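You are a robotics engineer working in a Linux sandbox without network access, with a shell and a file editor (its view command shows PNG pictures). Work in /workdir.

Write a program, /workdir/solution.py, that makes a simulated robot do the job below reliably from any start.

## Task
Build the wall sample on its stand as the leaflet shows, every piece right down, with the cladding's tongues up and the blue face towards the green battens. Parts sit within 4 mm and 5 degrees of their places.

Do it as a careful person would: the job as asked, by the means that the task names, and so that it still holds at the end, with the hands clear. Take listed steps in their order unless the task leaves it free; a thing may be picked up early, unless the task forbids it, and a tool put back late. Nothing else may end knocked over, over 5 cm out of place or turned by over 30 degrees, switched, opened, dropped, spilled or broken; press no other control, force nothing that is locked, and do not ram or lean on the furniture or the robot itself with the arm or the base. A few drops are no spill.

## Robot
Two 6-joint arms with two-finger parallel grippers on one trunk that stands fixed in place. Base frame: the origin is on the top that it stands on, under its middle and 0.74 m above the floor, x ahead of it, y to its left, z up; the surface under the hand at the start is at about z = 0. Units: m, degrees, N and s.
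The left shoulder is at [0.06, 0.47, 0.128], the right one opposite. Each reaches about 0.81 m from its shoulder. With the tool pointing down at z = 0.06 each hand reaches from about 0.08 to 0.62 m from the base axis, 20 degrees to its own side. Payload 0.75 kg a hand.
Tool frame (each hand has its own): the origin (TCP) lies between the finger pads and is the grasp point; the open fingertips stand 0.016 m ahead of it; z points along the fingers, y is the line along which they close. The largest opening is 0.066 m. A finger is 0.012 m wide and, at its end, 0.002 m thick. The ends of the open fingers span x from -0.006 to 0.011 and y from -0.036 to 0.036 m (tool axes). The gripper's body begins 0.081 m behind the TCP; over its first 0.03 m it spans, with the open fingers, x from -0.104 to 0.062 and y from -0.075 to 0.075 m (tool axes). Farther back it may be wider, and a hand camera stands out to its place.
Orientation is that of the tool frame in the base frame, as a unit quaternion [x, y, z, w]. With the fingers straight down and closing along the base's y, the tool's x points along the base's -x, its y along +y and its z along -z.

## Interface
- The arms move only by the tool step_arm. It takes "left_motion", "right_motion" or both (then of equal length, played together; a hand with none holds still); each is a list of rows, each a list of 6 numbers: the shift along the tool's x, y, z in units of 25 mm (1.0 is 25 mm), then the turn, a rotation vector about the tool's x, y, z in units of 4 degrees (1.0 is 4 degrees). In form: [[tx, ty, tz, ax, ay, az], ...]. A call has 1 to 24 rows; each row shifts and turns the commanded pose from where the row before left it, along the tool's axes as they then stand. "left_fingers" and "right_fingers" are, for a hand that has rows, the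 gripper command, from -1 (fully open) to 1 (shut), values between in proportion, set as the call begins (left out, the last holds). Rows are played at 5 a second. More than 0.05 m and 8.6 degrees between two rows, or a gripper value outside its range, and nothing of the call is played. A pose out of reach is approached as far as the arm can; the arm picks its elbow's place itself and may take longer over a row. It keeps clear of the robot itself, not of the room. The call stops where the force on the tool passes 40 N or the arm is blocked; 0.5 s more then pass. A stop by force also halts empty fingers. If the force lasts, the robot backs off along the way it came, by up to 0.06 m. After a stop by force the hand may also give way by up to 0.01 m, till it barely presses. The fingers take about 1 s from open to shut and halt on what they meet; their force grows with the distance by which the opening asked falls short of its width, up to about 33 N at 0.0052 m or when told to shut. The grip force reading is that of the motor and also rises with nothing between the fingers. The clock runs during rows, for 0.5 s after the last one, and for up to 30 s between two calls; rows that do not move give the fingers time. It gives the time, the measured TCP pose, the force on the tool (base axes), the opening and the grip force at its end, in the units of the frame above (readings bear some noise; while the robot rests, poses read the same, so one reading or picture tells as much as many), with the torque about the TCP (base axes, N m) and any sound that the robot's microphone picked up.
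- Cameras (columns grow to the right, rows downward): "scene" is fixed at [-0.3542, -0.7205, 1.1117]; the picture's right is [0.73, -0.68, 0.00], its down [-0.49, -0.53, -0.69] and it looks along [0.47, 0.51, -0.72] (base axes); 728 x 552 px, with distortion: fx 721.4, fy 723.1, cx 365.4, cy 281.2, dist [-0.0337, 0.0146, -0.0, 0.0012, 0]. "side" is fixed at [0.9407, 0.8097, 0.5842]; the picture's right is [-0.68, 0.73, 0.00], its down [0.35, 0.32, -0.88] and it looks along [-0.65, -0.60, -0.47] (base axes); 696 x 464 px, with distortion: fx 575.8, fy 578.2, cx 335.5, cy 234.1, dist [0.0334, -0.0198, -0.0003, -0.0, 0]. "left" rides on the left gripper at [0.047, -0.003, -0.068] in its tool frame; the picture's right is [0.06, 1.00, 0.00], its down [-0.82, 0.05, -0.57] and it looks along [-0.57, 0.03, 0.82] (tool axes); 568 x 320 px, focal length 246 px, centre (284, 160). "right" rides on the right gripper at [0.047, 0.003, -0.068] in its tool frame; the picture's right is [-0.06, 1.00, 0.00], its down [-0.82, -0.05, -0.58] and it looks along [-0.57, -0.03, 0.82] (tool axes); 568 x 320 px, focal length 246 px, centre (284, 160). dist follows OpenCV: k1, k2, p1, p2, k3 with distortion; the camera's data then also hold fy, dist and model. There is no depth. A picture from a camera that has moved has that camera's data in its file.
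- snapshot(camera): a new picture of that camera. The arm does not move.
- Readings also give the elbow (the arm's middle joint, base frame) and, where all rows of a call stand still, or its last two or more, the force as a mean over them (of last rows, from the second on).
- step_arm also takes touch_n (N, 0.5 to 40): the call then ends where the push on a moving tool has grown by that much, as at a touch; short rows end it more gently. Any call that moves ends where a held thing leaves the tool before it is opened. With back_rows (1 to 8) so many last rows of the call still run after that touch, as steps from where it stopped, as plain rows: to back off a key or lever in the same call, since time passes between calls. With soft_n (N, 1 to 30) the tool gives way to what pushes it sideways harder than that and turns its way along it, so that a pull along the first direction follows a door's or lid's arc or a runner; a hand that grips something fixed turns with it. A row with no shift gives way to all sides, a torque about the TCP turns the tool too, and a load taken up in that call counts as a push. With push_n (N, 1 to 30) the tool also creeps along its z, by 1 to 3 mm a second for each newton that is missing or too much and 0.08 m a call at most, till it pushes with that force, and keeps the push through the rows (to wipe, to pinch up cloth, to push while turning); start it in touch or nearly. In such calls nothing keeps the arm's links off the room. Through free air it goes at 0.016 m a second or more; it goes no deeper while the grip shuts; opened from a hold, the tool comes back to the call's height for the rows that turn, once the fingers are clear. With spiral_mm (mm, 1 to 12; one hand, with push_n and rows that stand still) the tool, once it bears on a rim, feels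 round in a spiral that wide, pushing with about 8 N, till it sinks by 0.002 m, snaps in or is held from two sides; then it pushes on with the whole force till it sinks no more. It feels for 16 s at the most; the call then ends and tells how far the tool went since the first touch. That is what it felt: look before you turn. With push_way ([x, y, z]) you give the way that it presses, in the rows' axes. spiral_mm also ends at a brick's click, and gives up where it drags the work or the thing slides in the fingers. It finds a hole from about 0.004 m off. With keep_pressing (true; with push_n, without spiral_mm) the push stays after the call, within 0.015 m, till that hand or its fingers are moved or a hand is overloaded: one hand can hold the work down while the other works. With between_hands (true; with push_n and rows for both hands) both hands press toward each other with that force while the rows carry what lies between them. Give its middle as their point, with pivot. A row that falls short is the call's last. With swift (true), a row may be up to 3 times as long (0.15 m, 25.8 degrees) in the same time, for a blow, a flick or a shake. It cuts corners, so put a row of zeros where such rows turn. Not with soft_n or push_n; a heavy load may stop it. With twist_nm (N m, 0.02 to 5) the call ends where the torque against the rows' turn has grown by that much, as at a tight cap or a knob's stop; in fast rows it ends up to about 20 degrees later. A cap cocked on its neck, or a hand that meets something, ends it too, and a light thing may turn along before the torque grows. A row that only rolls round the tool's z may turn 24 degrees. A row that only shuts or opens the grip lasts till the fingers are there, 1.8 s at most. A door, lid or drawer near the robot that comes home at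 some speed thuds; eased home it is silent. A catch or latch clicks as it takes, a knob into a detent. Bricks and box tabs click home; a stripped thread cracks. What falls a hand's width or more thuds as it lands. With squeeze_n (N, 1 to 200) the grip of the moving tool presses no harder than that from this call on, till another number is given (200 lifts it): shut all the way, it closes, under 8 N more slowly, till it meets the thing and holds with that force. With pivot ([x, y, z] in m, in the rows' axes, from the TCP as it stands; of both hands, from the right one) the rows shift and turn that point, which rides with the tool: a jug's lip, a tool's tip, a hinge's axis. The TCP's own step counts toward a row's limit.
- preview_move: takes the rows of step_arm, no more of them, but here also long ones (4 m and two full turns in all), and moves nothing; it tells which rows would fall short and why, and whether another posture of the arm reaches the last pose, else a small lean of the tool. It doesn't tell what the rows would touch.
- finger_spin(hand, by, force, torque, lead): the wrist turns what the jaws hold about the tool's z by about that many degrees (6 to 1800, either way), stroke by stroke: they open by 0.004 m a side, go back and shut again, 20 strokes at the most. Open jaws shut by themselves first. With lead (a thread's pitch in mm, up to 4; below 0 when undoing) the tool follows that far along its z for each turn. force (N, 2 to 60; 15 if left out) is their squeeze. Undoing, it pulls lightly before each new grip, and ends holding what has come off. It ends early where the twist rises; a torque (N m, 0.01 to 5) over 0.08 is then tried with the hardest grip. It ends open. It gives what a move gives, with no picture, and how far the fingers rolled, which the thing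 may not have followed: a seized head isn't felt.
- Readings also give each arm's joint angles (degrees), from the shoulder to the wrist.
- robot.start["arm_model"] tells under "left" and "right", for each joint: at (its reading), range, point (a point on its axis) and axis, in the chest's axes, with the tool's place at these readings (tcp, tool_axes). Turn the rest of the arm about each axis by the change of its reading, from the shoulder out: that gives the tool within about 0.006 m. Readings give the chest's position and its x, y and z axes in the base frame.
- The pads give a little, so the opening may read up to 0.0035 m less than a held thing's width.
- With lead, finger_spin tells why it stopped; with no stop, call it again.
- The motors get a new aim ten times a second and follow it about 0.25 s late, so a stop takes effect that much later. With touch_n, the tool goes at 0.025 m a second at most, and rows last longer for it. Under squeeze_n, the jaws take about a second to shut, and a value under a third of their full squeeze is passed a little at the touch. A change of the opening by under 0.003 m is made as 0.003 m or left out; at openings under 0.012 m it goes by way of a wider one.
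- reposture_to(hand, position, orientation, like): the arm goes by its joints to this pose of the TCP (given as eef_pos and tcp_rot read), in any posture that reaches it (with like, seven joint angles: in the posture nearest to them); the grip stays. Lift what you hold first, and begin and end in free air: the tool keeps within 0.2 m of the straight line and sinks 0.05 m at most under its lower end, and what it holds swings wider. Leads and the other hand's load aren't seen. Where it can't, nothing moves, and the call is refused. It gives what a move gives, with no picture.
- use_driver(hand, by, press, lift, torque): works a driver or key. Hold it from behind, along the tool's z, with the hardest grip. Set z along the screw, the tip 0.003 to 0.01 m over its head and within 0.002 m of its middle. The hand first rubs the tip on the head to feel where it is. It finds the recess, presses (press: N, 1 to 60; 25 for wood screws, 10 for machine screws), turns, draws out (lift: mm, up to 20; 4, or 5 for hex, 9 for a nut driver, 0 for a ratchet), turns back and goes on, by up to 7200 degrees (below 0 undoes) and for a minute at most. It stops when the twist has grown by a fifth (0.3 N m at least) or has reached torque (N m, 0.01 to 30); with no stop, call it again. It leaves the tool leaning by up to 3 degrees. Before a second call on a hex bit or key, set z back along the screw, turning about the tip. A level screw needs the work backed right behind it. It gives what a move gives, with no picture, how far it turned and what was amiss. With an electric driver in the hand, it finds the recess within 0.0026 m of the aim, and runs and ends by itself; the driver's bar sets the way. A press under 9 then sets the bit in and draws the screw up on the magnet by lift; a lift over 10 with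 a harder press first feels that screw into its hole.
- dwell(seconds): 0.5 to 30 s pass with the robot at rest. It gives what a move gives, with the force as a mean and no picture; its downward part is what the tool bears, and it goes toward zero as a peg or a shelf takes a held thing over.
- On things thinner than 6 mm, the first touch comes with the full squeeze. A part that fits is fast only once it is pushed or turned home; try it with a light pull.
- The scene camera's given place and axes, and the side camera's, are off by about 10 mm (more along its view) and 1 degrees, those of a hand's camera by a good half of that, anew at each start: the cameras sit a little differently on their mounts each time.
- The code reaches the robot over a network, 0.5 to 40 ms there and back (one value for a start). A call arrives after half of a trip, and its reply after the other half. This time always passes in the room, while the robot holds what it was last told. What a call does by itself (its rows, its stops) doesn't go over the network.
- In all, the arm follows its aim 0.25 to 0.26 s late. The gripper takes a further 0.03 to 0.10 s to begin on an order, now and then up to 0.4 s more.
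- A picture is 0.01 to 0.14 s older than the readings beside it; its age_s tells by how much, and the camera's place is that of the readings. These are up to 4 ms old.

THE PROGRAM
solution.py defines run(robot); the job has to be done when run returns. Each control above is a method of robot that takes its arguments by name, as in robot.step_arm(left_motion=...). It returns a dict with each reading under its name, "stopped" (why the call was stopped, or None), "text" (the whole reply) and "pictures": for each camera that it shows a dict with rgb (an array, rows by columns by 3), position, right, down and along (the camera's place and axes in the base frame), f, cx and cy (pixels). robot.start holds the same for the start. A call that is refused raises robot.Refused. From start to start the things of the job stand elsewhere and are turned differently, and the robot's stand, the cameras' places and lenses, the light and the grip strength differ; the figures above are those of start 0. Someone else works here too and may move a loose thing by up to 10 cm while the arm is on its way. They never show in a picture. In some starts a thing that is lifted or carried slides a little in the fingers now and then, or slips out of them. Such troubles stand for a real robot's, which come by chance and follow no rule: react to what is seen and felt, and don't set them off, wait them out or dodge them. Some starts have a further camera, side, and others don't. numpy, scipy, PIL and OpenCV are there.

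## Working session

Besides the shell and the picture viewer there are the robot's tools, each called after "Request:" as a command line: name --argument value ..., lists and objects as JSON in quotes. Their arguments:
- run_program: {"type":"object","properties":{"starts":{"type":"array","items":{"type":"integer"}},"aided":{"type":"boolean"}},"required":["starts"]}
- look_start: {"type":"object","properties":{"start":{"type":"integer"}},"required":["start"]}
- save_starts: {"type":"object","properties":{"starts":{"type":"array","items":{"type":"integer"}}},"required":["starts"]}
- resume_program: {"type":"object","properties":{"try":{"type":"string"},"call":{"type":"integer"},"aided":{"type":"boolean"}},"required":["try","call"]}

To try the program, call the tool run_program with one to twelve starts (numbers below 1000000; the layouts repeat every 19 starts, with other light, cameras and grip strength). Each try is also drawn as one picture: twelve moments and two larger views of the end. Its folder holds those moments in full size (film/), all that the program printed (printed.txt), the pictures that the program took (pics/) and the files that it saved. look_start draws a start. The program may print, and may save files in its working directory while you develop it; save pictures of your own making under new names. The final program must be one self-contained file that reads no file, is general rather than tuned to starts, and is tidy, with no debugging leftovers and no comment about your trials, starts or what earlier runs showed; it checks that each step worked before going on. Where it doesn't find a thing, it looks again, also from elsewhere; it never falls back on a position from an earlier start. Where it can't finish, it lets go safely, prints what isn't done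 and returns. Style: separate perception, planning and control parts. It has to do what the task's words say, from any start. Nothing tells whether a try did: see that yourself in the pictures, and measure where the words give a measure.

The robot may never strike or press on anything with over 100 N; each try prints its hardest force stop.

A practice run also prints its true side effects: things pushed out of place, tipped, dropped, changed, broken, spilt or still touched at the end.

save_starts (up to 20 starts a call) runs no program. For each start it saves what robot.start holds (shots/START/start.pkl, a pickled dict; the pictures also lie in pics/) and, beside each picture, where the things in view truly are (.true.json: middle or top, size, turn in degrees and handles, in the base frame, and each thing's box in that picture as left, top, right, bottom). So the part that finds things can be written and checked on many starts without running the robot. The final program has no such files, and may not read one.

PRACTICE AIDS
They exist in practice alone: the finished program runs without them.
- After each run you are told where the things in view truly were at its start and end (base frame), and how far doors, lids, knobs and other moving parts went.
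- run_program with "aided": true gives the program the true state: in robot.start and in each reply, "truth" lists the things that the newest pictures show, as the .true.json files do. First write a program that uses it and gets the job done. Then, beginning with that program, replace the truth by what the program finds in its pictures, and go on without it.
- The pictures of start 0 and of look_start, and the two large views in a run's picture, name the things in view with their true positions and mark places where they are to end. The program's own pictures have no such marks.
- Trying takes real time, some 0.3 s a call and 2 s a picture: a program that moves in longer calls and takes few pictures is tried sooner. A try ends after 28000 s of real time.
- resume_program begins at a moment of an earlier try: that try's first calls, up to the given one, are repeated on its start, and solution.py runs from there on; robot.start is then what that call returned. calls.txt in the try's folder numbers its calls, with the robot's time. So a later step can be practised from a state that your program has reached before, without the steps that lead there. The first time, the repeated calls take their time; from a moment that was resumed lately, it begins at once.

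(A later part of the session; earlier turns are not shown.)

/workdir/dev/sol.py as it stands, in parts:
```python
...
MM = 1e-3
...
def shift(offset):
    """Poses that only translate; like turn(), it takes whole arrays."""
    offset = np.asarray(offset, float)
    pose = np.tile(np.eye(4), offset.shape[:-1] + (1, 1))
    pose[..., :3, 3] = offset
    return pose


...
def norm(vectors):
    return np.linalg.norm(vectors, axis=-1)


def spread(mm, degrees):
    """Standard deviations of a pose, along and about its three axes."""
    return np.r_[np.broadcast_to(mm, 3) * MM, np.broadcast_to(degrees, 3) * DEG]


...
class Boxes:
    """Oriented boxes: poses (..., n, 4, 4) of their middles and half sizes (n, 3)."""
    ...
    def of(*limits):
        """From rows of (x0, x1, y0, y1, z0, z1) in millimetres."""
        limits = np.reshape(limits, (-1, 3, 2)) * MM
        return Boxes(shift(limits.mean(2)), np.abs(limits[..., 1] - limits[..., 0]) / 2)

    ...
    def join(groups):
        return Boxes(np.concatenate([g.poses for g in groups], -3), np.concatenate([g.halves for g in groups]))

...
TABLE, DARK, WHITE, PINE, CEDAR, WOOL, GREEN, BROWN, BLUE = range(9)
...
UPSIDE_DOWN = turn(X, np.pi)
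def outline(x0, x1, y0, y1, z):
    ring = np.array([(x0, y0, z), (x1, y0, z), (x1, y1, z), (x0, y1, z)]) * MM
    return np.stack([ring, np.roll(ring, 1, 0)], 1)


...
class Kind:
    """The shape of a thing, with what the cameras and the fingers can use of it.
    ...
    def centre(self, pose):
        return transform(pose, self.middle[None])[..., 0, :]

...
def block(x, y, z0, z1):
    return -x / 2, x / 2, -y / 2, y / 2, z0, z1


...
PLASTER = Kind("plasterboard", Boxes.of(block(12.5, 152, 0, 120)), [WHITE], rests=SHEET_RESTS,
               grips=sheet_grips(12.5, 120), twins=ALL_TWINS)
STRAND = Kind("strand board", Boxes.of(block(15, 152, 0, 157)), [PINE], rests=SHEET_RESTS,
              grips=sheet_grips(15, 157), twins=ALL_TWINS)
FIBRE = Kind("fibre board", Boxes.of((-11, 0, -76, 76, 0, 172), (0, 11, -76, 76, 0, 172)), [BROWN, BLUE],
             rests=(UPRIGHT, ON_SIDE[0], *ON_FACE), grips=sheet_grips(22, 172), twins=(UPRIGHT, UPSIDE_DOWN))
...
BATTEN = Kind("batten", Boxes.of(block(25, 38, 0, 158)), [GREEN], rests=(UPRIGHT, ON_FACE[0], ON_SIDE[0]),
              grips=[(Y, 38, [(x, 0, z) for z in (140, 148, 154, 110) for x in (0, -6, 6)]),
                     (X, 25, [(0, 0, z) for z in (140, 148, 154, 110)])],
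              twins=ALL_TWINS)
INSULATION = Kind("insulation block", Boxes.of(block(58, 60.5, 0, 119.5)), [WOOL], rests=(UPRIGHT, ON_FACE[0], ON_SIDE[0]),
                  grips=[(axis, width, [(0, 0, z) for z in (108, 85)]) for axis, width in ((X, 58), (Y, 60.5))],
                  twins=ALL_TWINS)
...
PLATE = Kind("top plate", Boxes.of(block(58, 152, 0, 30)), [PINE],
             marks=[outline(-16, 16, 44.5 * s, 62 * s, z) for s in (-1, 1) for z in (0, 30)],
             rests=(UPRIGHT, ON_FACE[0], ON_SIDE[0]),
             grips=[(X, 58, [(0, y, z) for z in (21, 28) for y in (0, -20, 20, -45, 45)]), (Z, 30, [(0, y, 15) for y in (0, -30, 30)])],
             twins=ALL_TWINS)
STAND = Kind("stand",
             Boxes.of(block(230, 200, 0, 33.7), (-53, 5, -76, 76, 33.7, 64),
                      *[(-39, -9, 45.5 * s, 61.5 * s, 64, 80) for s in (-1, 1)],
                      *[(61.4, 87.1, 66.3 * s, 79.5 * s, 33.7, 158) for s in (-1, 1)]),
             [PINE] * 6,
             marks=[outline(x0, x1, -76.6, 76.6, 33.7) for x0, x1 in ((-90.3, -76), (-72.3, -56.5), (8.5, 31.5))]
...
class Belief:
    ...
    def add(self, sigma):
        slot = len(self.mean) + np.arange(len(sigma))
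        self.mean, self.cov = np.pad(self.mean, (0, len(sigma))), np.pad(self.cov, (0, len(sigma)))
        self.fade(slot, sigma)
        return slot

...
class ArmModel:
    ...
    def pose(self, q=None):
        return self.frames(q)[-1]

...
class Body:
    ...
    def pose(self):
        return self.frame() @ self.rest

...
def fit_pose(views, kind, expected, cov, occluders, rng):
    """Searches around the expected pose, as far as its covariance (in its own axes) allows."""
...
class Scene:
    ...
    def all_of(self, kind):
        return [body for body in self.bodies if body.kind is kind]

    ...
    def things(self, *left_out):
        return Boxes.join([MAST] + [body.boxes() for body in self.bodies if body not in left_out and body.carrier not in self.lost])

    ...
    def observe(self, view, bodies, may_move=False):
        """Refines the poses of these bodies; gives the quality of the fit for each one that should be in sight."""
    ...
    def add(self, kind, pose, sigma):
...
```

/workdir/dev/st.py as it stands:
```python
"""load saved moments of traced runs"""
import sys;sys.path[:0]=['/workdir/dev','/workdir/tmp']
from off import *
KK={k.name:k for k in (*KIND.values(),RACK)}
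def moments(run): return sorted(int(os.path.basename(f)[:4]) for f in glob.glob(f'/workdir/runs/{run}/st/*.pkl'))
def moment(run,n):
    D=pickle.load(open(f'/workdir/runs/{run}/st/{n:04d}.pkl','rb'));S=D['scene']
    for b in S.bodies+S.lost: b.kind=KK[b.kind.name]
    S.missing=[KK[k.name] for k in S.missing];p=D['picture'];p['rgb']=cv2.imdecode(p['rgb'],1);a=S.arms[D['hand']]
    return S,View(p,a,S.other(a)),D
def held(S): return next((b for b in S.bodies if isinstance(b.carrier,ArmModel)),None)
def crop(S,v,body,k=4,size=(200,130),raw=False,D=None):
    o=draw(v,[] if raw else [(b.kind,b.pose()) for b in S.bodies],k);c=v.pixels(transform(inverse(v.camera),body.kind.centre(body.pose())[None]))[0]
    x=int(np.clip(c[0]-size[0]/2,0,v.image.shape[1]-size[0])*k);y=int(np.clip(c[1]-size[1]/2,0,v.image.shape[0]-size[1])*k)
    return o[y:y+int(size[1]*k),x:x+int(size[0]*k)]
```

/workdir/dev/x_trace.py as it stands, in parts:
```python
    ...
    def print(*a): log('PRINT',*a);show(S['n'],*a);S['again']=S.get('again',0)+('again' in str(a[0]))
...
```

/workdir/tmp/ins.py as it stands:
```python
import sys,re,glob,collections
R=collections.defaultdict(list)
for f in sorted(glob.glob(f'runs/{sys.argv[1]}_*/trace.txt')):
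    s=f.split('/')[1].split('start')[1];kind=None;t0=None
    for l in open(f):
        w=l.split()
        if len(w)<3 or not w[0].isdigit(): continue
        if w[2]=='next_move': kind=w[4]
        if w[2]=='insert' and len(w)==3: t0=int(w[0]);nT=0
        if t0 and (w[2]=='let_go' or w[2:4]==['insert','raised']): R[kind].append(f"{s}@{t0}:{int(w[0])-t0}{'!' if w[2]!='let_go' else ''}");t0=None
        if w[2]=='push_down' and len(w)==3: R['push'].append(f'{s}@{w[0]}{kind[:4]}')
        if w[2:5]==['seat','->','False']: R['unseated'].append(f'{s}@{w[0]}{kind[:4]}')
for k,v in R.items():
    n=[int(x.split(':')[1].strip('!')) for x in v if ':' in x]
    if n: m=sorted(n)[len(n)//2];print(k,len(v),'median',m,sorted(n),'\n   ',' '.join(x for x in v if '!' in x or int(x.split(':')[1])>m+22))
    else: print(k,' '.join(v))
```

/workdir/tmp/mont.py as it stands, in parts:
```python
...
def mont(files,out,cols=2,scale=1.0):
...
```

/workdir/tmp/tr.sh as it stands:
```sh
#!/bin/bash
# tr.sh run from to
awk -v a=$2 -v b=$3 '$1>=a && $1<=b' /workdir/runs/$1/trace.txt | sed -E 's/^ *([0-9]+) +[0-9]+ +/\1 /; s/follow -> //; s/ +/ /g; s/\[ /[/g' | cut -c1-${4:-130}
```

```bash
cd /workdir; python3 tmp/ins.py 018; tmp/tr.sh 018_start21 740 860 130 | grep -v "see . \(stand\|rack\|leaf\)" | grep -v "^[0-9]* [lr] n" | head -90
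```

```text
plasterboard 13 median 35 [1, 22, 26, 30, 32, 33, 35, 35, 35, 46, 48, 59, 76] 
    27@104:59 37@110:1! 37@148:76
strand 14 median 51 [11, 29, 36, 41, 43, 46, 49, 51, 59, 66, 83, 95, 102, 134] 
    27@183:95 32@131:11! 32@208:102 33@160:83 37@248:134!
cladding 38 median 34 [1, 23, 25, 25, 25, 26, 26, 28, 28, 29, 29, 29, 30, 30, 30, 30, 32, 33, 33, 34, 35, 36, 37, 37, 39, 41, 42, 42, 43, 44, 45, 47, 52, 53, 87, 95, 99, 109] 
    19@213:87 19@343:30! 21@316:1! 33@324:42! 36@232:109! 37@553:99 37@674:95
push 19@305clad 19@317clad 21@788insu 21@801insu 21@933insu 21@948insu 25@608insu 27@994insu 27@1006insu 27@1077insu 37@774clad
unseated 19@327clad 21@320clad 21@814insu 21@959insu 27@312clad 27@387clad 27@1016insu 36@834fibr 37@114plas
batten 21 median 27 [21, 22, 23, 24, 24, 24, 24, 24, 27, 27, 27, 28, 29, 41, 42, 42, 79, 87, 93, 113, 121] 
    20@462:121 27@644:87 29@431:113! 30@482:93 37@885:79
fibre 9 median 63 [40, 40, 54, 63, 63, 70, 76, 97, 169] 
    36@657:169! 37@989:97
insulation 12 median 53 [8, 36, 39, 40, 45, 47, 53, 55, 55, 56, 57, 72] 
    34@620:8!
stud 16 median 54 [41, 44, 45, 47, 48, 49, 49, 50, 54, 56, 57, 60, 68, 82, 82, 92] 
    21@1053:82 30@799:92 34@741:82
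top 8 median 26 [23, 23, 24, 24, 26, 34, 35, 40] 
    
741 fingers -> 0.0 reads 59.5 force 32.7
741 grip -> slid [0.2 -0. 0.9 -0. -0.1 -0. ]
741 back_off 
742 lT n1 e[0.3 0. -1.1] dq[0 1 0 2 0 1] F[2 -2 -5]
744 see l insula n60 q 0.66/0.66 d [0.2 0.4 2.1 0.1 -0.2 0. ] err[0.3 0.8 -0.1] yaw-0.3 tilt 0.3/0
744 insert 
747 post_observer 
748 fingers -> 66.0 reads 66.0 force 0.0
751 see l insula n59 q 0.46/0.57 d [4.9 -0.3 -2.4 -0. -2.7 -1.2] err[0.6 0.8 -0.3] yaw-1.4 tilt 3.0/0
752 see r insula n40 q 0.56/0.70 d [-4.3 0.6 3.9 0. 3.1 0. ] err[-0.7 1.3 3.4] yaw-1.4 tilt 0.4/0
755 see l insula n60 q 0.53/0.60 d [0.1 0.1 -0.6 -0.1 0.2 0. ] err[-0.6 0.4 3.6] yaw-1.1 tilt 0.1/1
756 see r insula n44 q 0.70/0.74 d [0.4 0.1 0.1 0. -0.3 0. ] err[-0.4 0.3 3.7] yaw-1.1 tilt 0.3/1
757 lT n1 e[-0.3 -0.7 0.6] dq[-1 1 -3 1 2 1] F[6 -9 4]
758 see r insula n47 q 0.70/0.69 d [-0.1 -0.2 -0.1 -0. -0.2 0. ] err[-0.3 0.3 3.5] yaw-1.1 tilt 0.2/1
759 lT n1 e[0.5 -0.3 -0.8] dq[-1 1 1 3 -1 -2] F[6 -11 4]
760 see r insula n52 q 0.73/0.74 d [0.6 -0.1 0. -0. -0.3 0.1] err[0.3 -0.1 3.2] yaw-0.9 tilt 0.3/1
761 lT n1 e[0.3 0.1 -0.4] dq[-1 1 -1 4 1 -4] F[5 -9 4]
762 lT n1 e[0.2 -0.4 -0.7] dq[-1 1 0 3 0 -3] F[5 -10 4]
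763 lT n1 e[0.3 0.6 0.5] dq[1 0 -1 0 2 -1] F[4 -9 4]
764 lT n1 e[-0.2 0.5 0.5] dq[0 -1 0 0 1 -1] F[5 -8 3]
765 lT n1 e[0.7 0.1 0.8] dq[0 0 0 2 0 0] F[2 0 3]
766 lT n1 e[1.2 -0.2 1.2] dq[0 1 -3 2 1 -2] F[2 0 3]
767 lT n1 e[0. -0.3 -0.4] dq[-1 0 1 2 -2 -4] F[0 -1 3]
768 lT n1 e[-0.2 -0.1 0.5] dq[-1 -1 1 2 -1 1] F[0 0 4]
769 lT n1 e[-0.2 -0.1 1.1] dq[-1 -2 0 1 -1 0] F[0 0 4]
770 see l insula n29 q 0.47/0.72 d [-9.5 0.6 -5.8 0.2 3.1 -0. ] err[-6.3 1.1 -2.6] yaw-1.0 tilt 2.9/0
771 see r insula n21 q 0.70/0.78 d [5. 2.6 2.7 0.9 -1. 0.5] err[-2.4 2.8 -0.2] yaw-0.5 tilt 2.2/0
774 see l insula n31 q 0.62/0.66 d [-0.1 0.2 -0.2 -0. 0. -0.1] err[-2.1 2.5 -0.7] yaw0.0 tilt 0.2/3
775 see r insula n24 q 0.58/0.68 d [-1.6 2.5 -0.2 0.9 0.8 0.4] err[-2.9 4.1 -0.9] yaw0.4 tilt 1.0/3
777 see l insula n32 q 0.58/0.59 d [-0.8 -0.3 -0.4 0.1 0.1 -0.3] err[-3.1 4.3 -0.9] yaw-0.2 tilt 0.2/4
778 see r insula n25 q 0.60/0.72 d [0.2 -0.2 0.4 0. -0.1 -0.1] err[-2.9 4. -0.6] yaw-0.4 tilt 0.2/4
779 lT n1 e[0.7 0.1 1.2] dq[1 0 -3 0 3 5] F[0 0 5]
780 see r insula n24 q 0.63/0.72 d [0. -0.1 0.3 -0. -0.2 -0.2] err[-2.9 3. -0.7] yaw-0.5 tilt 0.3/4
780 press 
781 lT n1 e[0.4 -0.8 5.1] dq[-1 -4 -4 3 2 1] F[1 -1 11]
782 lT n1 e[0.1 -0.4 0.1] dq[-1 0 0 1 0 -1] F[-1 2 -1] q[-63 4 97 18 70 -59]
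783 see r insula n21 q 0.62/0.76 d [0.1 0.1 0.1 0. 0. 0.1] err[-3. 3.5 -0.9] yaw-0.7 tilt 0.5/3
783 let_go 
784 fingers -> 66.0 reads 66.0 force 0.1
784 back_off 
785 lT n1 e[-0. -0.6 1.1] dq[-1 0 -2 1 2 -3] F[0 0 -4]
786 seat insulation block
788 find_released 
788 see l insula n39 q 0.56 d [0.2 -0.2 -0.8 -0. -0.2 -0.2] err[-1.1 1.2 -1.1] yaw0.6 tilt 2.0/0
788 see r insula n40 q 0.48 d [-0.2 -0.2 0.4 -0.2 0.1 -0.1] err[-1.1 1.2 -0.7] yaw0.5 tilt 2.0/0
788 find_released -> merit 0.46 off [0.1 -2.8 -0.4 1.4 1.4 -1.6] err[-1.1 1.2 -0.7] yaw0.5 tilt 2.0/0
788 push_down 
790 fingers -> 0.0 reads 0.0 force 25.1
795 lT n1 e[0.4 0.4 1.7] dq[1 -2 -1 0 1 3] F[8 -10 3]
795 press 
796 lT n1 e[-0.1 0.2 5.9] dq[0 -8 0 0 -2 4] F[5 -9 9]
797 lT n1 e[-0. -0.1 0.2] dq[0 0 -1 0 0 0] F[1 -2 0] q[-52 14 77 -9 92 47]
797 back_off 
798 lT n1 e[0.4 0.6 0.6] dq[1 0 -2 0 3 1] F[-7 9 -5]
801 find_released 
801 see l insula n54 q 0.72 d [-0. 0.2 -0.2 0.1 0. -0.2] err[-1.4 3.1 -5.4] yaw0.7 tilt 2.5/0
801 find_released -> merit 0.57 off [0.3 -1.2 -5.1 2.2 1.1 -1.3] err[-1.4 3.1 -5.4] yaw0.7 tilt 2.5/0
801 push_down 
803 fingers -> 0.0 reads 0.0 force 25.1
808 lT n1 e[-0.1 -0.5 0.2] dq[0 1 -2 -1 2 2] F[1 0 8]
808 press 
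809 lT n1 e[-0.5 -2.2 5.9] dq[-2 -2 -8 -1 3 -2] F[2 -2 13]
810 lT n1 e[-0.2 -0.2 0.5] dq[0 0 -1 -1 1 2] F[-2 3 -2] q[-52 15 76 -9 93 -134]
810 back_off 
811 lT n1 e[-0.1 -0.4 -0.2] dq[0 1 -1 -1 1 2] F[-7 9 -5]
814 find_released 
814 see l insula n45 q 0.55 d [-0. 0.1 0.2 0. -0. -0.2] err[-0.4 4. 4. ] yaw0.8 tilt 1.4/0
814 find_released -> merit 0.31 off [0.8 -0.7 4.3 1.2 0.7 -1.2] err[-0.4 4. 4. ] yaw0.8 tilt 1.4/0
814 seat -> False
814 next_move -> insulation block left w60 lean20 cost4 at[295.8 130.6 176.3] grasp[0. 0. 108.] 
814 take 
815 fingers -> 66.0 reads 65.5 force 0.0
818 see l insula n61 q 0.62/0.65 d [-0.9 -1.6 -0.1 1.2 1.3 0.7] err[0.5 1. 3.5] yaw1.6 tilt 2.9/0
818 see l stud n47 q 0.55/0.55 d [-1.2 -0.7 0.9 -0.1 0.2 -0. ] err[0.2 0.4 -0.7] yaw-0.9 tilt 0.1/0
820 see l insula n57 q 0.40/0.47 d [-0.1 0. 0. -0. 0. 0. ] err[0.5 1. 3.5] yaw1.6 tilt 2.9/0
822 lT n1 e[-0.9 -0.4 -0.7] dq[-2 1 0 1 1 -2] F[3 -2 3]
823 lT n1 e[0.1 0.2 -0.8] dq[0 0 1 1 -1 -1] F[0 -2 3]
824 lT n1 e[-0.4 0.6 -0.8] dq[0 -1 3 0 -2 0] F[1 -1 4]
825 lT n1 e[0.2 1. -1.3] dq[0 1 2 1 0 -2] F[1 -1 5]
826 see l insula n47 q 0.54/0.53 d [0. -1.6 -0. -0.2 0. -0.1] err[0.5 -0.2 3.4] yaw1.5 tilt 2.8/0
827 fingers -> 0.0 reads 59.7 force 32.8
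827 grip -> slid [0.3 -0. -1.3 0. -0.1 -0. ]
827 back_off 
828 lT n1 e[0.7 -0.8 0.2] dq[0 3 -5 0 2 -2] F[3 0 -3]
830 see l insula n67 q 0.34/0.52 d [-17.3 -0.2 1.8 0. 3.6 0.4] err[13.4 0.5 4.5] yaw2.1 tilt 2.5/0
830 set_down 
833 see l insula n75 q 0.01/0.48 d [15.9 0.9 -7.5 0.3 -1.9 -1.5] err[-0.7 -0.6 -3.8] yaw1.0 tilt 1.6/2
834 press 
835 lT n1 e[-0.1 0.3 0.3] dq[0 -1 2 -1 -2 3] F[1 -1 4]
836 lT n1 e[0.3 0.1 3. ] dq[1 -3 0 -2 0 0] F[0 1 8]
```

```bash
cd /workdir; python3 - <<'E'
import sys;sys.path[:0]=['/workdir/dev']
from st import *
ims=[]
for n in (751,756,775,787,788,813,814,830):
    S,v,D=moment('018_start21',n);b=S.all_of(INSULATION)[0]
    S.observe(v,[*S.all_of(STAND),b],True)
    c=norm(v.camera[:3,3]-INSULATION.centre(b.pose()))
    k,size=(1.25,(320,256)) if c<.2 else (2.5,(160,128))
    ims+=[crop(S,v,b,k,size,raw=r) for r in (True,False)]
mont(ims,'tmp/a.png',4)
E
```

```text
(no output)
```

View /workdir/tmp/a.png

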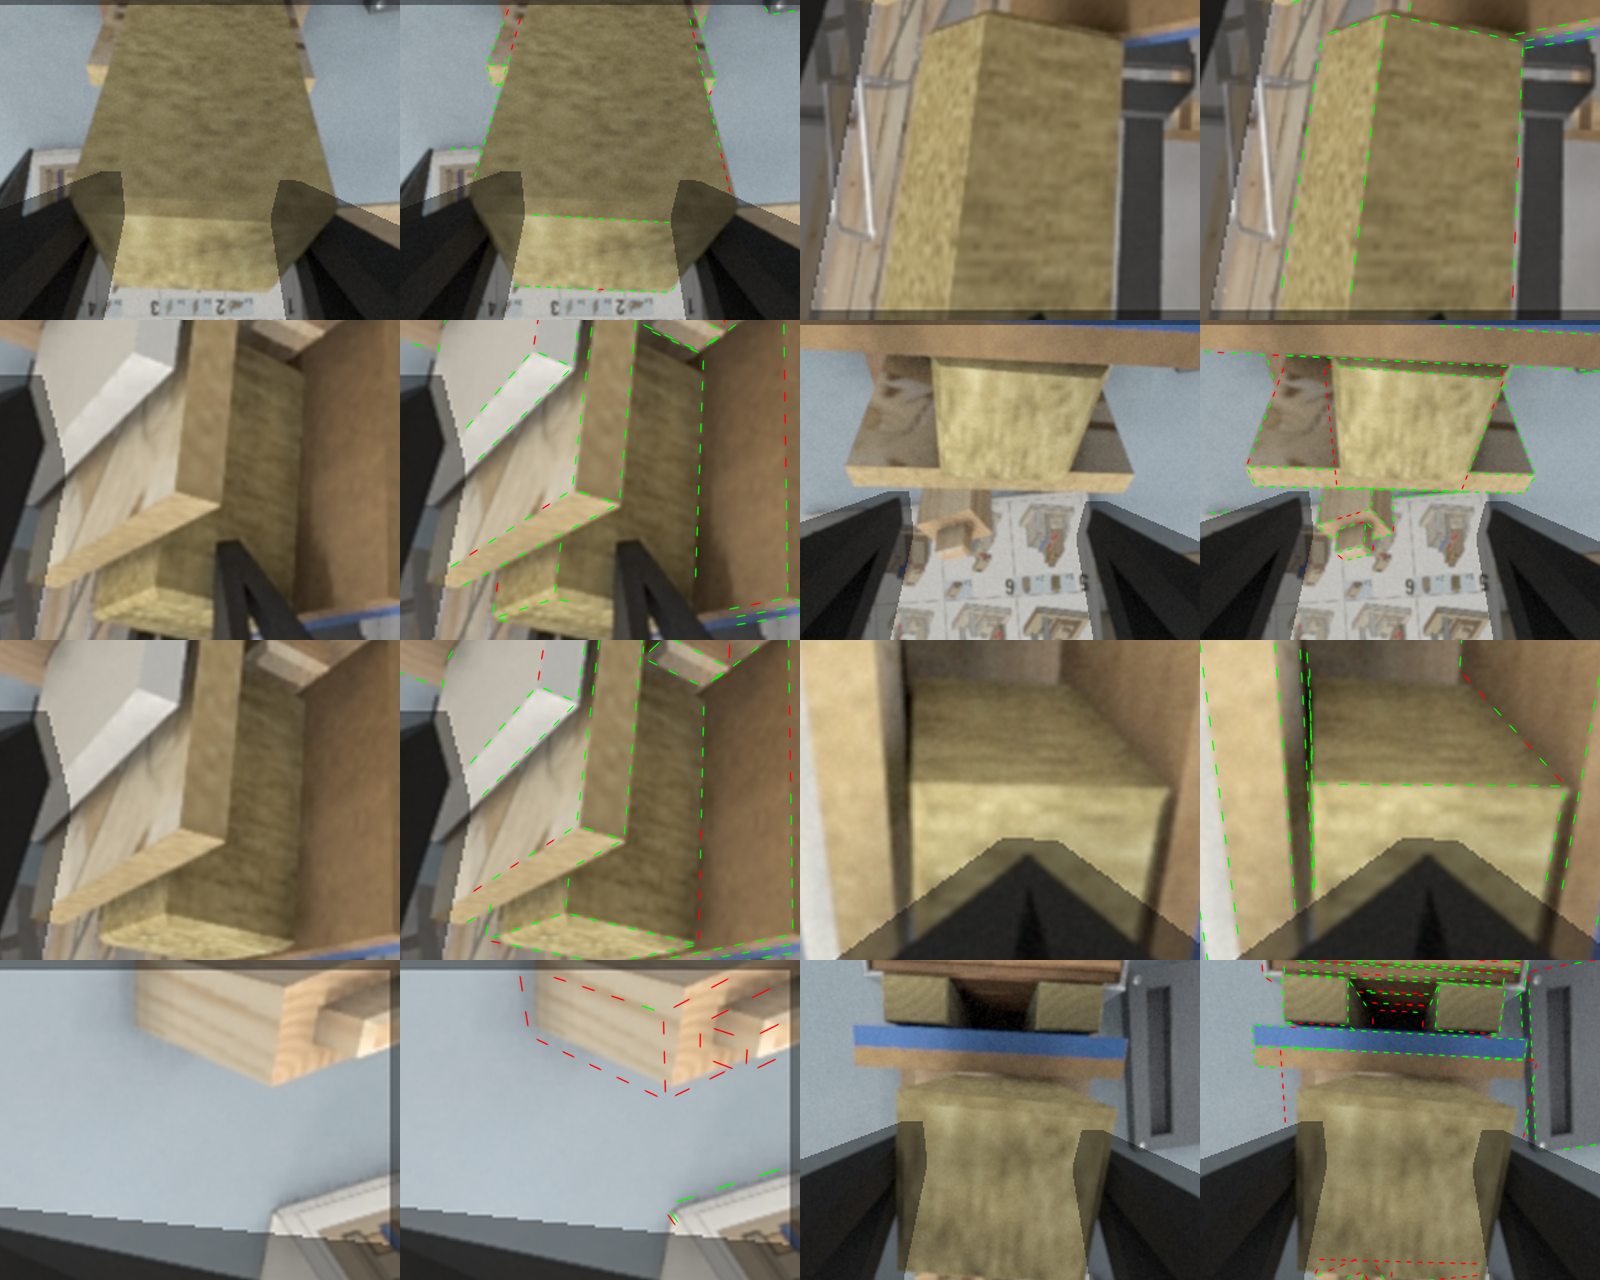

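```bash
cd /workdir; cat > tmp/v3.py <<'E'
import sys;sys.path[:0]=['/workdir/dev']
from st import *
import re
ims=[];C=[]
for run in sys.argv[2:]:
    for l in open(f'runs/{run}/trace.txt'):
        m=re.match(r' *(\d+) +\d+ +see (.) insula n(\d+) q ([\d.]+)',l)
        if m and int(m[1]) in moments(run): C.append((int(m[3]),run,int(m[1])))
C.sort(reverse=True);seen=set()
for c,run,n in C:
    if (run,n//12) in seen: continue
    seen.add((run,n//12));S,v,D=moment(run,n)
    if not S.all_of(INSULATION): continue
    b=S.all_of(INSULATION)[0]
    d=norm(v.camera[:3,3]-INSULATION.centre(b.pose()))
    if b.carrier is v.arm or d<float(sys.argv[1]): continue
    S.observe(v,[b],True);print(run,n,c,round(d,3))
    k=d*16;size=(400/k,400/k)
    ims+=[cv2.resize(crop(S,v,b,k,size,raw=True),(400,400))]
    if len(ims)==12: break
mont(ims,'tmp/a.png',4)
E
python3 tmp/v3.py 0.15 018_start21 018_start25 018_start27 018_start30 018_start32 018_start34
```

```text
018_start21 847 72 0.179
018_start34 649 71 0.151
018_start21 731 70 0.156
018_start21 698 70 0.157
018_start27 924 64 0.16
018_start27 1022 61 0.159
018_start21 818 61 0.203
018_start21 966 59 0.173
018_start34 647 56 0.172
018_start34 722 55 0.278
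018_start21 801 54 0.722
018_start21 948 53 0.717
```

View /workdir/tmp/a.png

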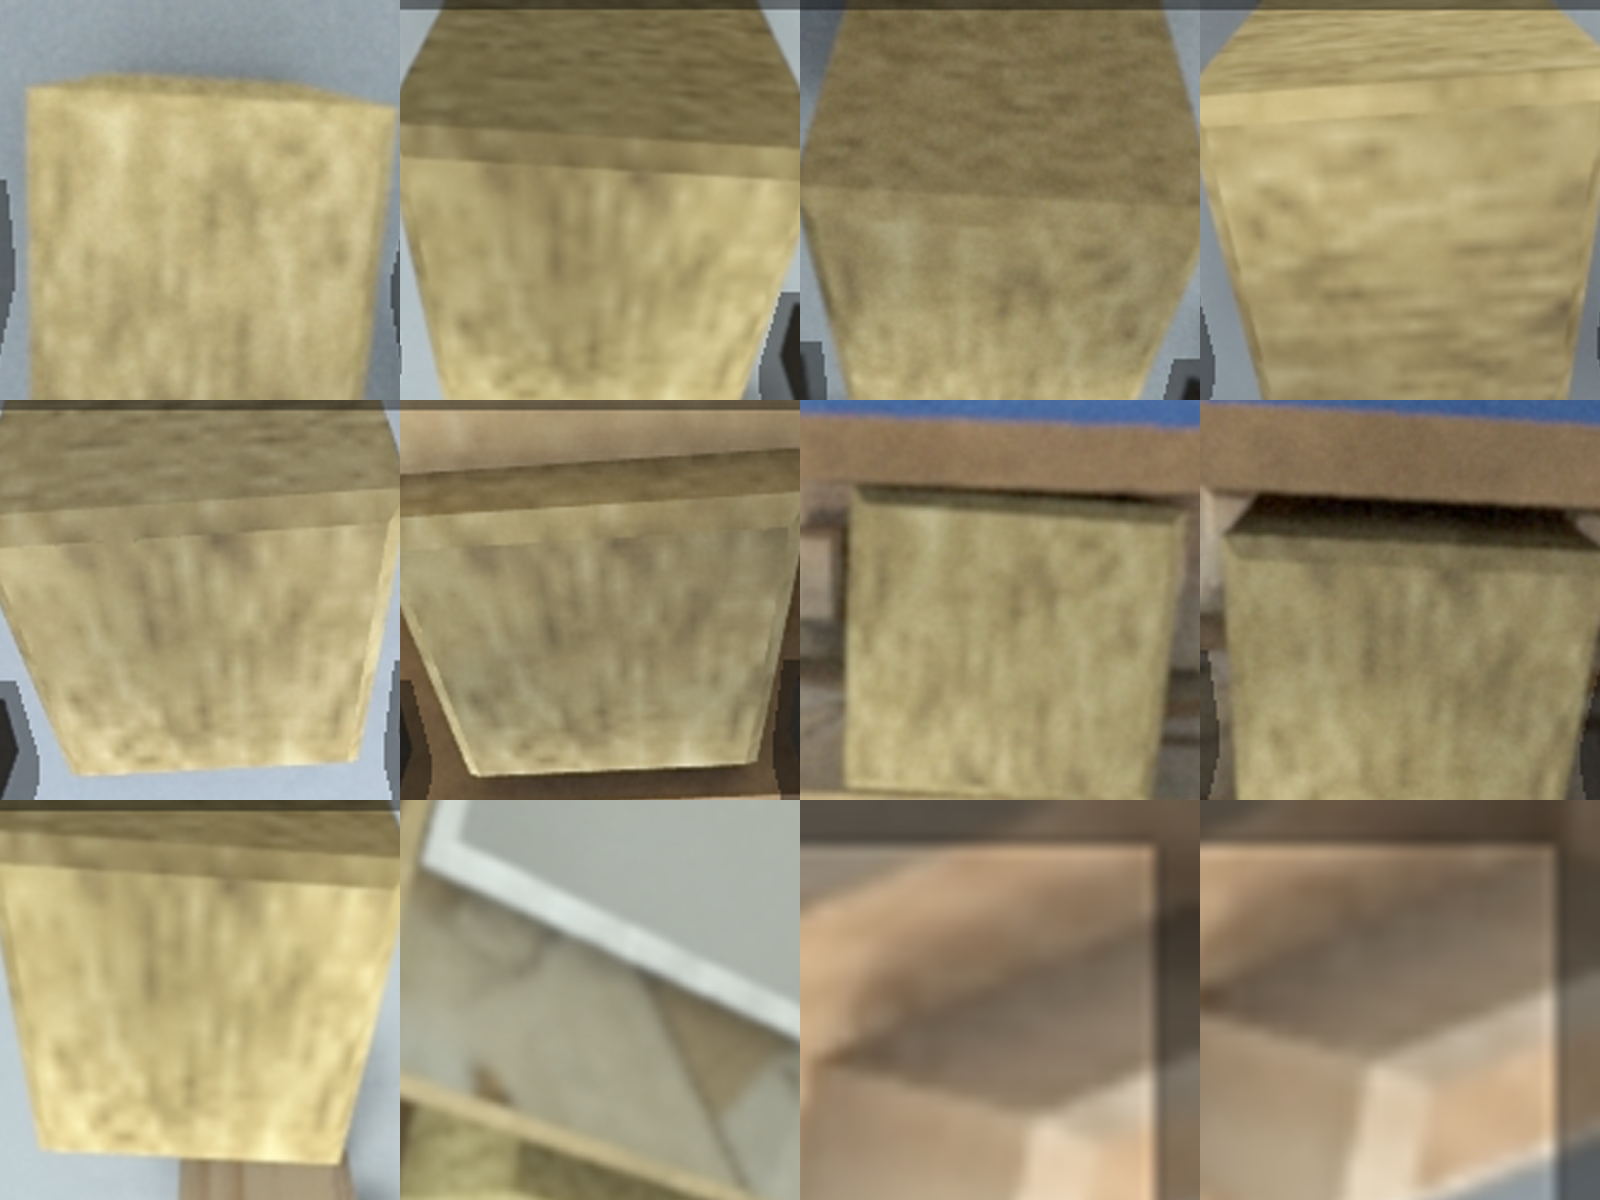

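```bash
cd /workdir; cat > tmp/insul.py <<'E'
import sys;sys.path[:0]=['/workdir/dev']
from st import *
import re
def ring(x,y,z): return outline(-x/2,x/2,-y/2,y/2,z)
def model(w=58,l=60.5,h=119.5,a=3,b=3,a0=0,b0=0):
    R=[ring(w-2*a0,l-2*a0,0)]*(a0>0)+[ring(w,l,b0),ring(w,l,h-b),ring(w-2*a,l-2*a,h)]
    posts=[np.stack([p[:,0],q[:,0]],1) for p,q in zip(R,R[1:])]
    core=Boxes.of(block(w,l,b0,h-b),block(w-2*a,l-2*a,h-b,h),block(w-a,l-a,h-b,h-b/2),block(w-2*a0,l-2*a0,0,b0+.1))
    return Kind('insulation block',Boxes.of(block(w,l,0,h)),[WOOL],marks=R+posts,core=core)
if __name__=='__main__':
    V=[]
    for run in ['018_start%d'%s for s in (21,25,27,29,30,32,34,37)]:
        seen=set();M=moments(run)
        for l in open(f'runs/{run}/trace.txt'):
            m=re.match(r' *(\d+) +\d+ +see (.) insula n(\d+) q ([\d.]+)',l)
            if m and int(m[1]) in M and int(m[3])>38 and (m[2],int(m[1])//10) not in seen:
                seen.add((m[2],int(m[1])//10));S,v,D=moment(run,int(m[1]))
                if not S.all_of(INSULATION) or v.arm.hand[0]!=m[2]: continue
                b=S.all_of(INSULATION)[0];S.observe(v,[*S.all_of(STAND),b],True);p=b.pose()
                if p[2,2]<0: p=p@INSULATION.twins[2]
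                d=norm(v.camera[:3,3]-INSULATION.centre(p))
                if d<.36: V.append((v,p,S.things(b),'own' if b.carrier is v.arm else 'obs' if b.carrier else 'tab'))
    print(len(V))
    def score(k):
        r={}
        for v,p,T,t in V:
            f=fit_pose([v],k,p,np.diag(spread(2,1.2)**2),T,np.random.default_rng(0));r.setdefault(t,[]).append((f.quality*f.count,f.count))
        return ' '.join(f"{t} {np.mean(x,0)[0]:.1f}/{np.mean(x,0)[1]:.0f}" for t,x in r.items())
    print('box',score(INSULATION))
    for kw in eval(sys.argv[1]): print(kw,score(model(**kw)),flush=True)
E
python3 tmp/insul.py "[dict(a=a,b=b) for a in (1.5,2,3,4) for b in (2,3,4)]+[dict(a0=a,b0=a) for a in (2,3)]"
```

```text
104
box tab 41.1/59 own 40.1/57 obs 34.0/44
{'a': 1.5, 'b': 2} tab 53.4/101 own 49.7/84 obs 37.2/55
{'a': 1.5, 'b': 3} tab 51.1/95 own 47.6/82 obs 37.8/54
{'a': 1.5, 'b': 4} tab 49.6/91 own 45.7/79 obs 37.6/54
{'a': 2, 'b': 2} tab 54.3/103 own 51.4/86 obs 36.9/55
{'a': 2, 'b': 3} tab 51.2/98 own 49.3/84 obs 37.0/56
{'a': 2, 'b': 4} tab 49.6/95 own 47.2/81 obs 37.9/56
{'a': 3, 'b': 2} tab 58.9/105 own 51.9/89 obs 38.7/56
{'a': 3, 'b': 3} tab 62.1/103 own 54.6/87 obs 40.1/57
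{'a': 3, 'b': 4} tab 57.0/99 own 49.7/84 obs 39.8/57
{'a': 4, 'b': 2} tab 48.6/107 own 51.7/94 obs 35.5/57
{'a': 4, 'b': 3} tab 51.2/105 own 49.1/88 obs 36.3/57
{'a': 4, 'b': 4} tab 52.3/103 own 47.2/86 obs 37.5/57
{'a0': 2, 'b0': 2} tab 62.1/103 own 54.5/87 obs 42.7/62
{'a0': 3, 'b0': 3} tab 62.1/103 own 54.3/87 obs 43.6/63
```

```bash
cd /workdir; python3 tmp/insul.py "[{**dict(a0=3,b0=3),**k} for k in [{},dict(h=118),dict(h=119),dict(h=120),dict(w=57),dict(w=59),dict(l=60),dict(l=61),dict(l=61.5),dict(a=2.6,b=2.6),dict(a0=4,b0=4),dict(a0=3,b0=5),dict(a0=2.5,b0=2.5)]]"; grep -h -A12 '"insulation block"' shots/0/pics/*scene.true.json | tr -d ' \n' | head -c 400
```

```text
104
box tab 41.1/59 own 40.1/57 obs 34.0/44
{'a0': 3, 'b0': 3} tab 62.1/103 own 54.3/87 obs 43.6/63
{'a0': 3, 'b0': 3, 'h': 118} tab 61.6/103 own 54.1/87 obs 43.6/63
{'a0': 3, 'b0': 3, 'h': 119} tab 62.0/103 own 54.7/87 obs 44.0/63
{'a0': 3, 'b0': 3, 'h': 120} tab 62.1/103 own 54.8/87 obs 43.3/62
{'a0': 3, 'b0': 3, 'w': 57} tab 58.8/103 own 53.3/87 obs 42.1/63
{'a0': 3, 'b0': 3, 'w': 59} tab 59.1/102 own 52.0/86 obs 42.1/62
{'a0': 3, 'b0': 3, 'l': 60} tab 61.3/103 own 53.5/87 obs 43.4/63
{'a0': 3, 'b0': 3, 'l': 61} tab 61.4/103 own 54.3/87 obs 43.2/62
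{'a0': 3, 'b0': 3, 'l': 61.5} tab 59.2/103 own 53.5/86 obs 42.5/63
{'a0': 3, 'b0': 3, 'a': 2.6, 'b': 2.6} tab 60.2/103 own 53.0/87 obs 42.8/62
{'a0': 4, 'b0': 4} tab 62.1/103 own 54.4/87 obs 43.2/63
{'a0': 3, 'b0': 5} tab 62.1/103 own 54.5/87 obs 40.8/63
{'a0': 2.5, 'b0': 2.5} tab 62.1/103 own 54.5/87 obs 43.3/63
{"time_s":0.0,"things":[{"name":"samplestand","centre":[0.201,0.095,0.079],"size":[0.23,0.2,0.158],"yaw":174.0,"tilt":0,"foot_top_z":[0.0,0.158],"box":[210,252,359,374]},{"name":"plasterboardpiece","centre":[0.285,0.37,0.066],"size":[0.012,0.152,0.12],"yaw":-90.0,"tilt":0,"foot_top_z":[0.006,0.126],"box":[201,197,220,241]},{"name":"strandboardpiece","centre":[0.285,0.42,0.085],"size":[0.015,0.152,
```

```bash
cd /workdir; cat > tmp/dims.py <<'E'
import sys;sys.path[:0]=['/workdir/dev']
from st import *
import re
def ring(x,y,z): return outline(-x/2,x/2,-y/2,y/2,z)
def model(kind,w,l,h,a=0,a0=0,extra=()):
    R=[ring(w-2*a0,l-2*a0,0)]*(a0>0)+[ring(w,l,a0),ring(w,l,h-a)]+[ring(w-2*a,l-2*a,h)]*(a>0)
    posts=[np.stack([p[:,0],q[:,0]],1) for p,q in zip(R,R[1:])]
    core=Boxes.of(block(w,l,a0,h-a),block(w-2*a,l-2*a,h/2,h),block(w-a,l-a,h/2,h-a/2),block(w-2*a0,l-2*a0,0,h/2))
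    if kind is FIBRE: extra=[np.array([[(0,-l/2,h),(0,l/2,h)],[(0,-l/2,0),(0,-l/2,h)],[(0,l/2,0),(0,l/2,h)]])*MM]
    if kind is PLATE: extra=[outline(-16,16,44.5*s,62*s,z) for s in (-1,1) for z in (0,h)]
    return Kind(kind.name,Boxes.of(block(w,l,0,h)),[WOOL],marks=R+posts+list(extra),core=core)
def views(kind,least=30):
    V=[]
    for run in ['018_start%d'%s for s in (21,25,27,29,30,32,34,37)]:
        seen=set();M=moments(run)
        for l in open(f'runs/{run}/trace.txt'):
            m=re.match(r' *(\d+) +\d+ +see (.) '+kind.name[:6]+r' *n(\d+) q ([\d.]+)',l)
            if m and int(m[1]) in M and int(m[3])>least and (m[2],int(m[1])//25) not in seen:
                seen.add((m[2],int(m[1])//25));S,v,D=moment(run,int(m[1]))
                if not S.all_of(kind) or v.arm.hand[0]!=m[2]: continue
                b=min(S.all_of(kind),key=lambda b:norm(v.camera[:3,3]-kind.centre(b.pose())));S.observe(v,[*S.all_of(STAND),b],True);p=b.pose()
                if p[2,2]<-.5 and len(kind.twins)>1: p=p@shift(kind.middle)@UPSIDE_DOWN@shift(-kind.middle)
                d=norm(v.camera[:3,3]-kind.centre(p))
                if d<.36: V.append((v,p,S.things(b),'own' if b.carrier is v.arm else 'obs' if b.carrier else 'tab'))
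    return V
def score(V,k):
    r={}
    for v,p,T,t in V:
        f=fit_pose([v],k,p,np.diag(spread(2,1.2)**2),T,np.random.default_rng(0));r.setdefault(t,[]).append((f.quality*f.count,f.count))
    return ' '.join(f"{t} {np.mean(x,0)[0]:.1f}/{np.mean(x,0)[1]:.0f}" for t,x in sorted(r.items()))
def work(a):
    kind,w,l,h=[(PLASTER,12.5,152,120),(STRAND,15,152,157),(FIBRE,22,152,172),(BATTEN,25,38,158),(PLATE,58,152,30)][a]
    V=views(kind);o=[f'{kind.name} {len(V)}']
    for k in [{},dict(a=1),dict(a=2),dict(a0=1),dict(a0=2),dict(w=w-.5),dict(w=w+.5),dict(l=l-.8),dict(l=l+.8),dict(h=h-1),dict(h=h+1)]:
        o.append(f'  {k} '+score(V,model(kind,**{**dict(w=w,l=l,h=h),**k})))
    return '\n'.join(o)
if __name__=='__main__':
    from multiprocessing import Pool
    for o in Pool(2).imap(work,range(5)): print(o,flush=True)
E
python3 tmp/dims.py
```

```text
plasterboard 38
  {} obs 37.3/49 own 31.5/34 tab 46.3/55
  {'a': 1} obs 42.9/61 own 35.5/56 tab 51.3/104
  {'a': 2} obs 39.1/59 own 31.2/63 tab 45.6/105
  {'a0': 1} obs 43.7/57 own 31.5/34 tab 46.3/55
  {'a0': 2} obs 40.1/53 own 31.5/34 tab 46.3/55
  {'w': 12.0} obs 36.4/49 own 29.3/34 tab 38.4/55
  {'w': 13.0} obs 37.7/49 own 31.0/33 tab 48.7/55
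  {'l': 151.2} obs 37.3/49 own 32.2/35 tab 46.7/55
  {'l': 152.8} obs 37.3/49 own 31.5/34 tab 46.1/55
  {'h': 119} obs 37.4/49 own 31.5/34 tab 45.6/55
  {'h': 121} obs 36.9/49 own 31.7/34 tab 46.8/54
strand board 59
  {} obs 37.5/52 own 25.0/31 tab 45.4/58
  {'a': 1} obs 41.1/62 own 30.4/59 tab 52.6/111
  {'a': 2} obs 38.8/62 own 22.2/59 tab 46.1/111
  {'a0': 1} obs 40.0/55 own 25.0/31 tab 45.4/58
  {'a0': 2} obs 39.3/54 own 25.0/31 tab 45.3/58
  {'w': 14.5} obs 36.5/52 own 24.8/31 tab 40.0/58
  {'w': 15.5} obs 36.8/52 own 24.0/30 tab 44.7/58
  {'l': 151.2} obs 37.5/52 own 25.2/31 tab 45.6/58
  {'l': 152.8} obs 37.5/52 own 25.2/31 tab 45.0/57
  {'h': 156} obs 37.8/52 own 25.2/31 tab 45.2/58
  {'h': 158} obs 37.4/52 own 25.6/31 tab 45.4/57
fibre board 70
  {} obs 45.1/71 own 39.5/46 tab 54.2/66
  {'a': 1} obs 47.2/82 own 44.8/67 tab 60.7/108
  {'a': 2} obs 44.3/81 own 38.4/73 tab 52.9/108
  {'a0': 1} obs 46.4/73 own 39.5/46 tab 54.2/66
  {'a0': 2} obs 46.0/73 own 39.5/46 tab 54.2/66
  {'w': 21.5} obs 43.5/71 own 39.1/46 tab 51.7/67
  {'w': 22.5} obs 45.3/71 own 39.5/46 tab 54.0/67
  {'l': 151.2} obs 45.0/71 own 39.9/46 tab 54.6/67
  {'l': 152.8} obs 45.1/71 own 39.3/45 tab 54.0/66
  {'h': 171} obs 44.9/71 own 39.8/46 tab 54.0/67
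  {'h': 173} obs 45.0/72 own 39.4/45 tab 54.4/66
batten 82
  {} obs 27.5/37 own 29.9/40 tab 32.0/43
  {'a': 1} obs 30.0/42 own 38.2/54 tab 44.2/67
  {'a': 2} obs 29.3/42 own 35.2/55 tab 37.5/67
  {'a0': 1} obs 28.4/38 own 29.9/40 tab 32.2/44
  {'a0': 2} obs 27.8/37 own 30.0/40 tab 32.2/44
  {'w': 24.5} obs 27.2/37 own 29.6/40 tab 31.3/43
  {'w': 25.5} obs 27.3/37 own 29.7/40 tab 31.8/43
  {'l': 37.2} obs 27.1/37 own 29.5/40 tab 31.9/44
  {'l': 38.8} obs 27.6/37 own 29.1/40 tab 30.9/44
  {'h': 157} obs 27.5/37 own 29.8/40 tab 32.0/43
  {'h': 159} obs 27.4/37 own 29.9/40 tab 32.0/43
top plate 48
  {} obs 45.4/59 own 50.5/72 tab 53.5/67
  {'a': 1} obs 48.1/80 own 66.5/114 tab 62.1/104
  {'a': 2} obs 41.7/80 own 49.0/110 tab 47.6/103
  {'a0': 1} obs 53.1/73 own 50.5/72 tab 54.7/71
  {'a0': 2} obs 48.0/72 own 50.5/72 tab 52.8/71
  {'w': 57.5} obs 43.8/59 own 49.0/72 tab 50.6/67
  {'w': 58.5} obs 46.0/59 own 51.2/72 tab 54.9/67
  {'l': 151.2} obs 44.8/60 own 49.9/72 tab 53.0/67
  {'l': 152.8} obs 45.5/59 own 51.4/72 tab 53.1/67
  {'h': 29} obs 44.0/60 own 50.3/72 tab 52.9/67
  {'h': 31} obs 44.7/59 own 50.8/72 tab 53.7/67
```

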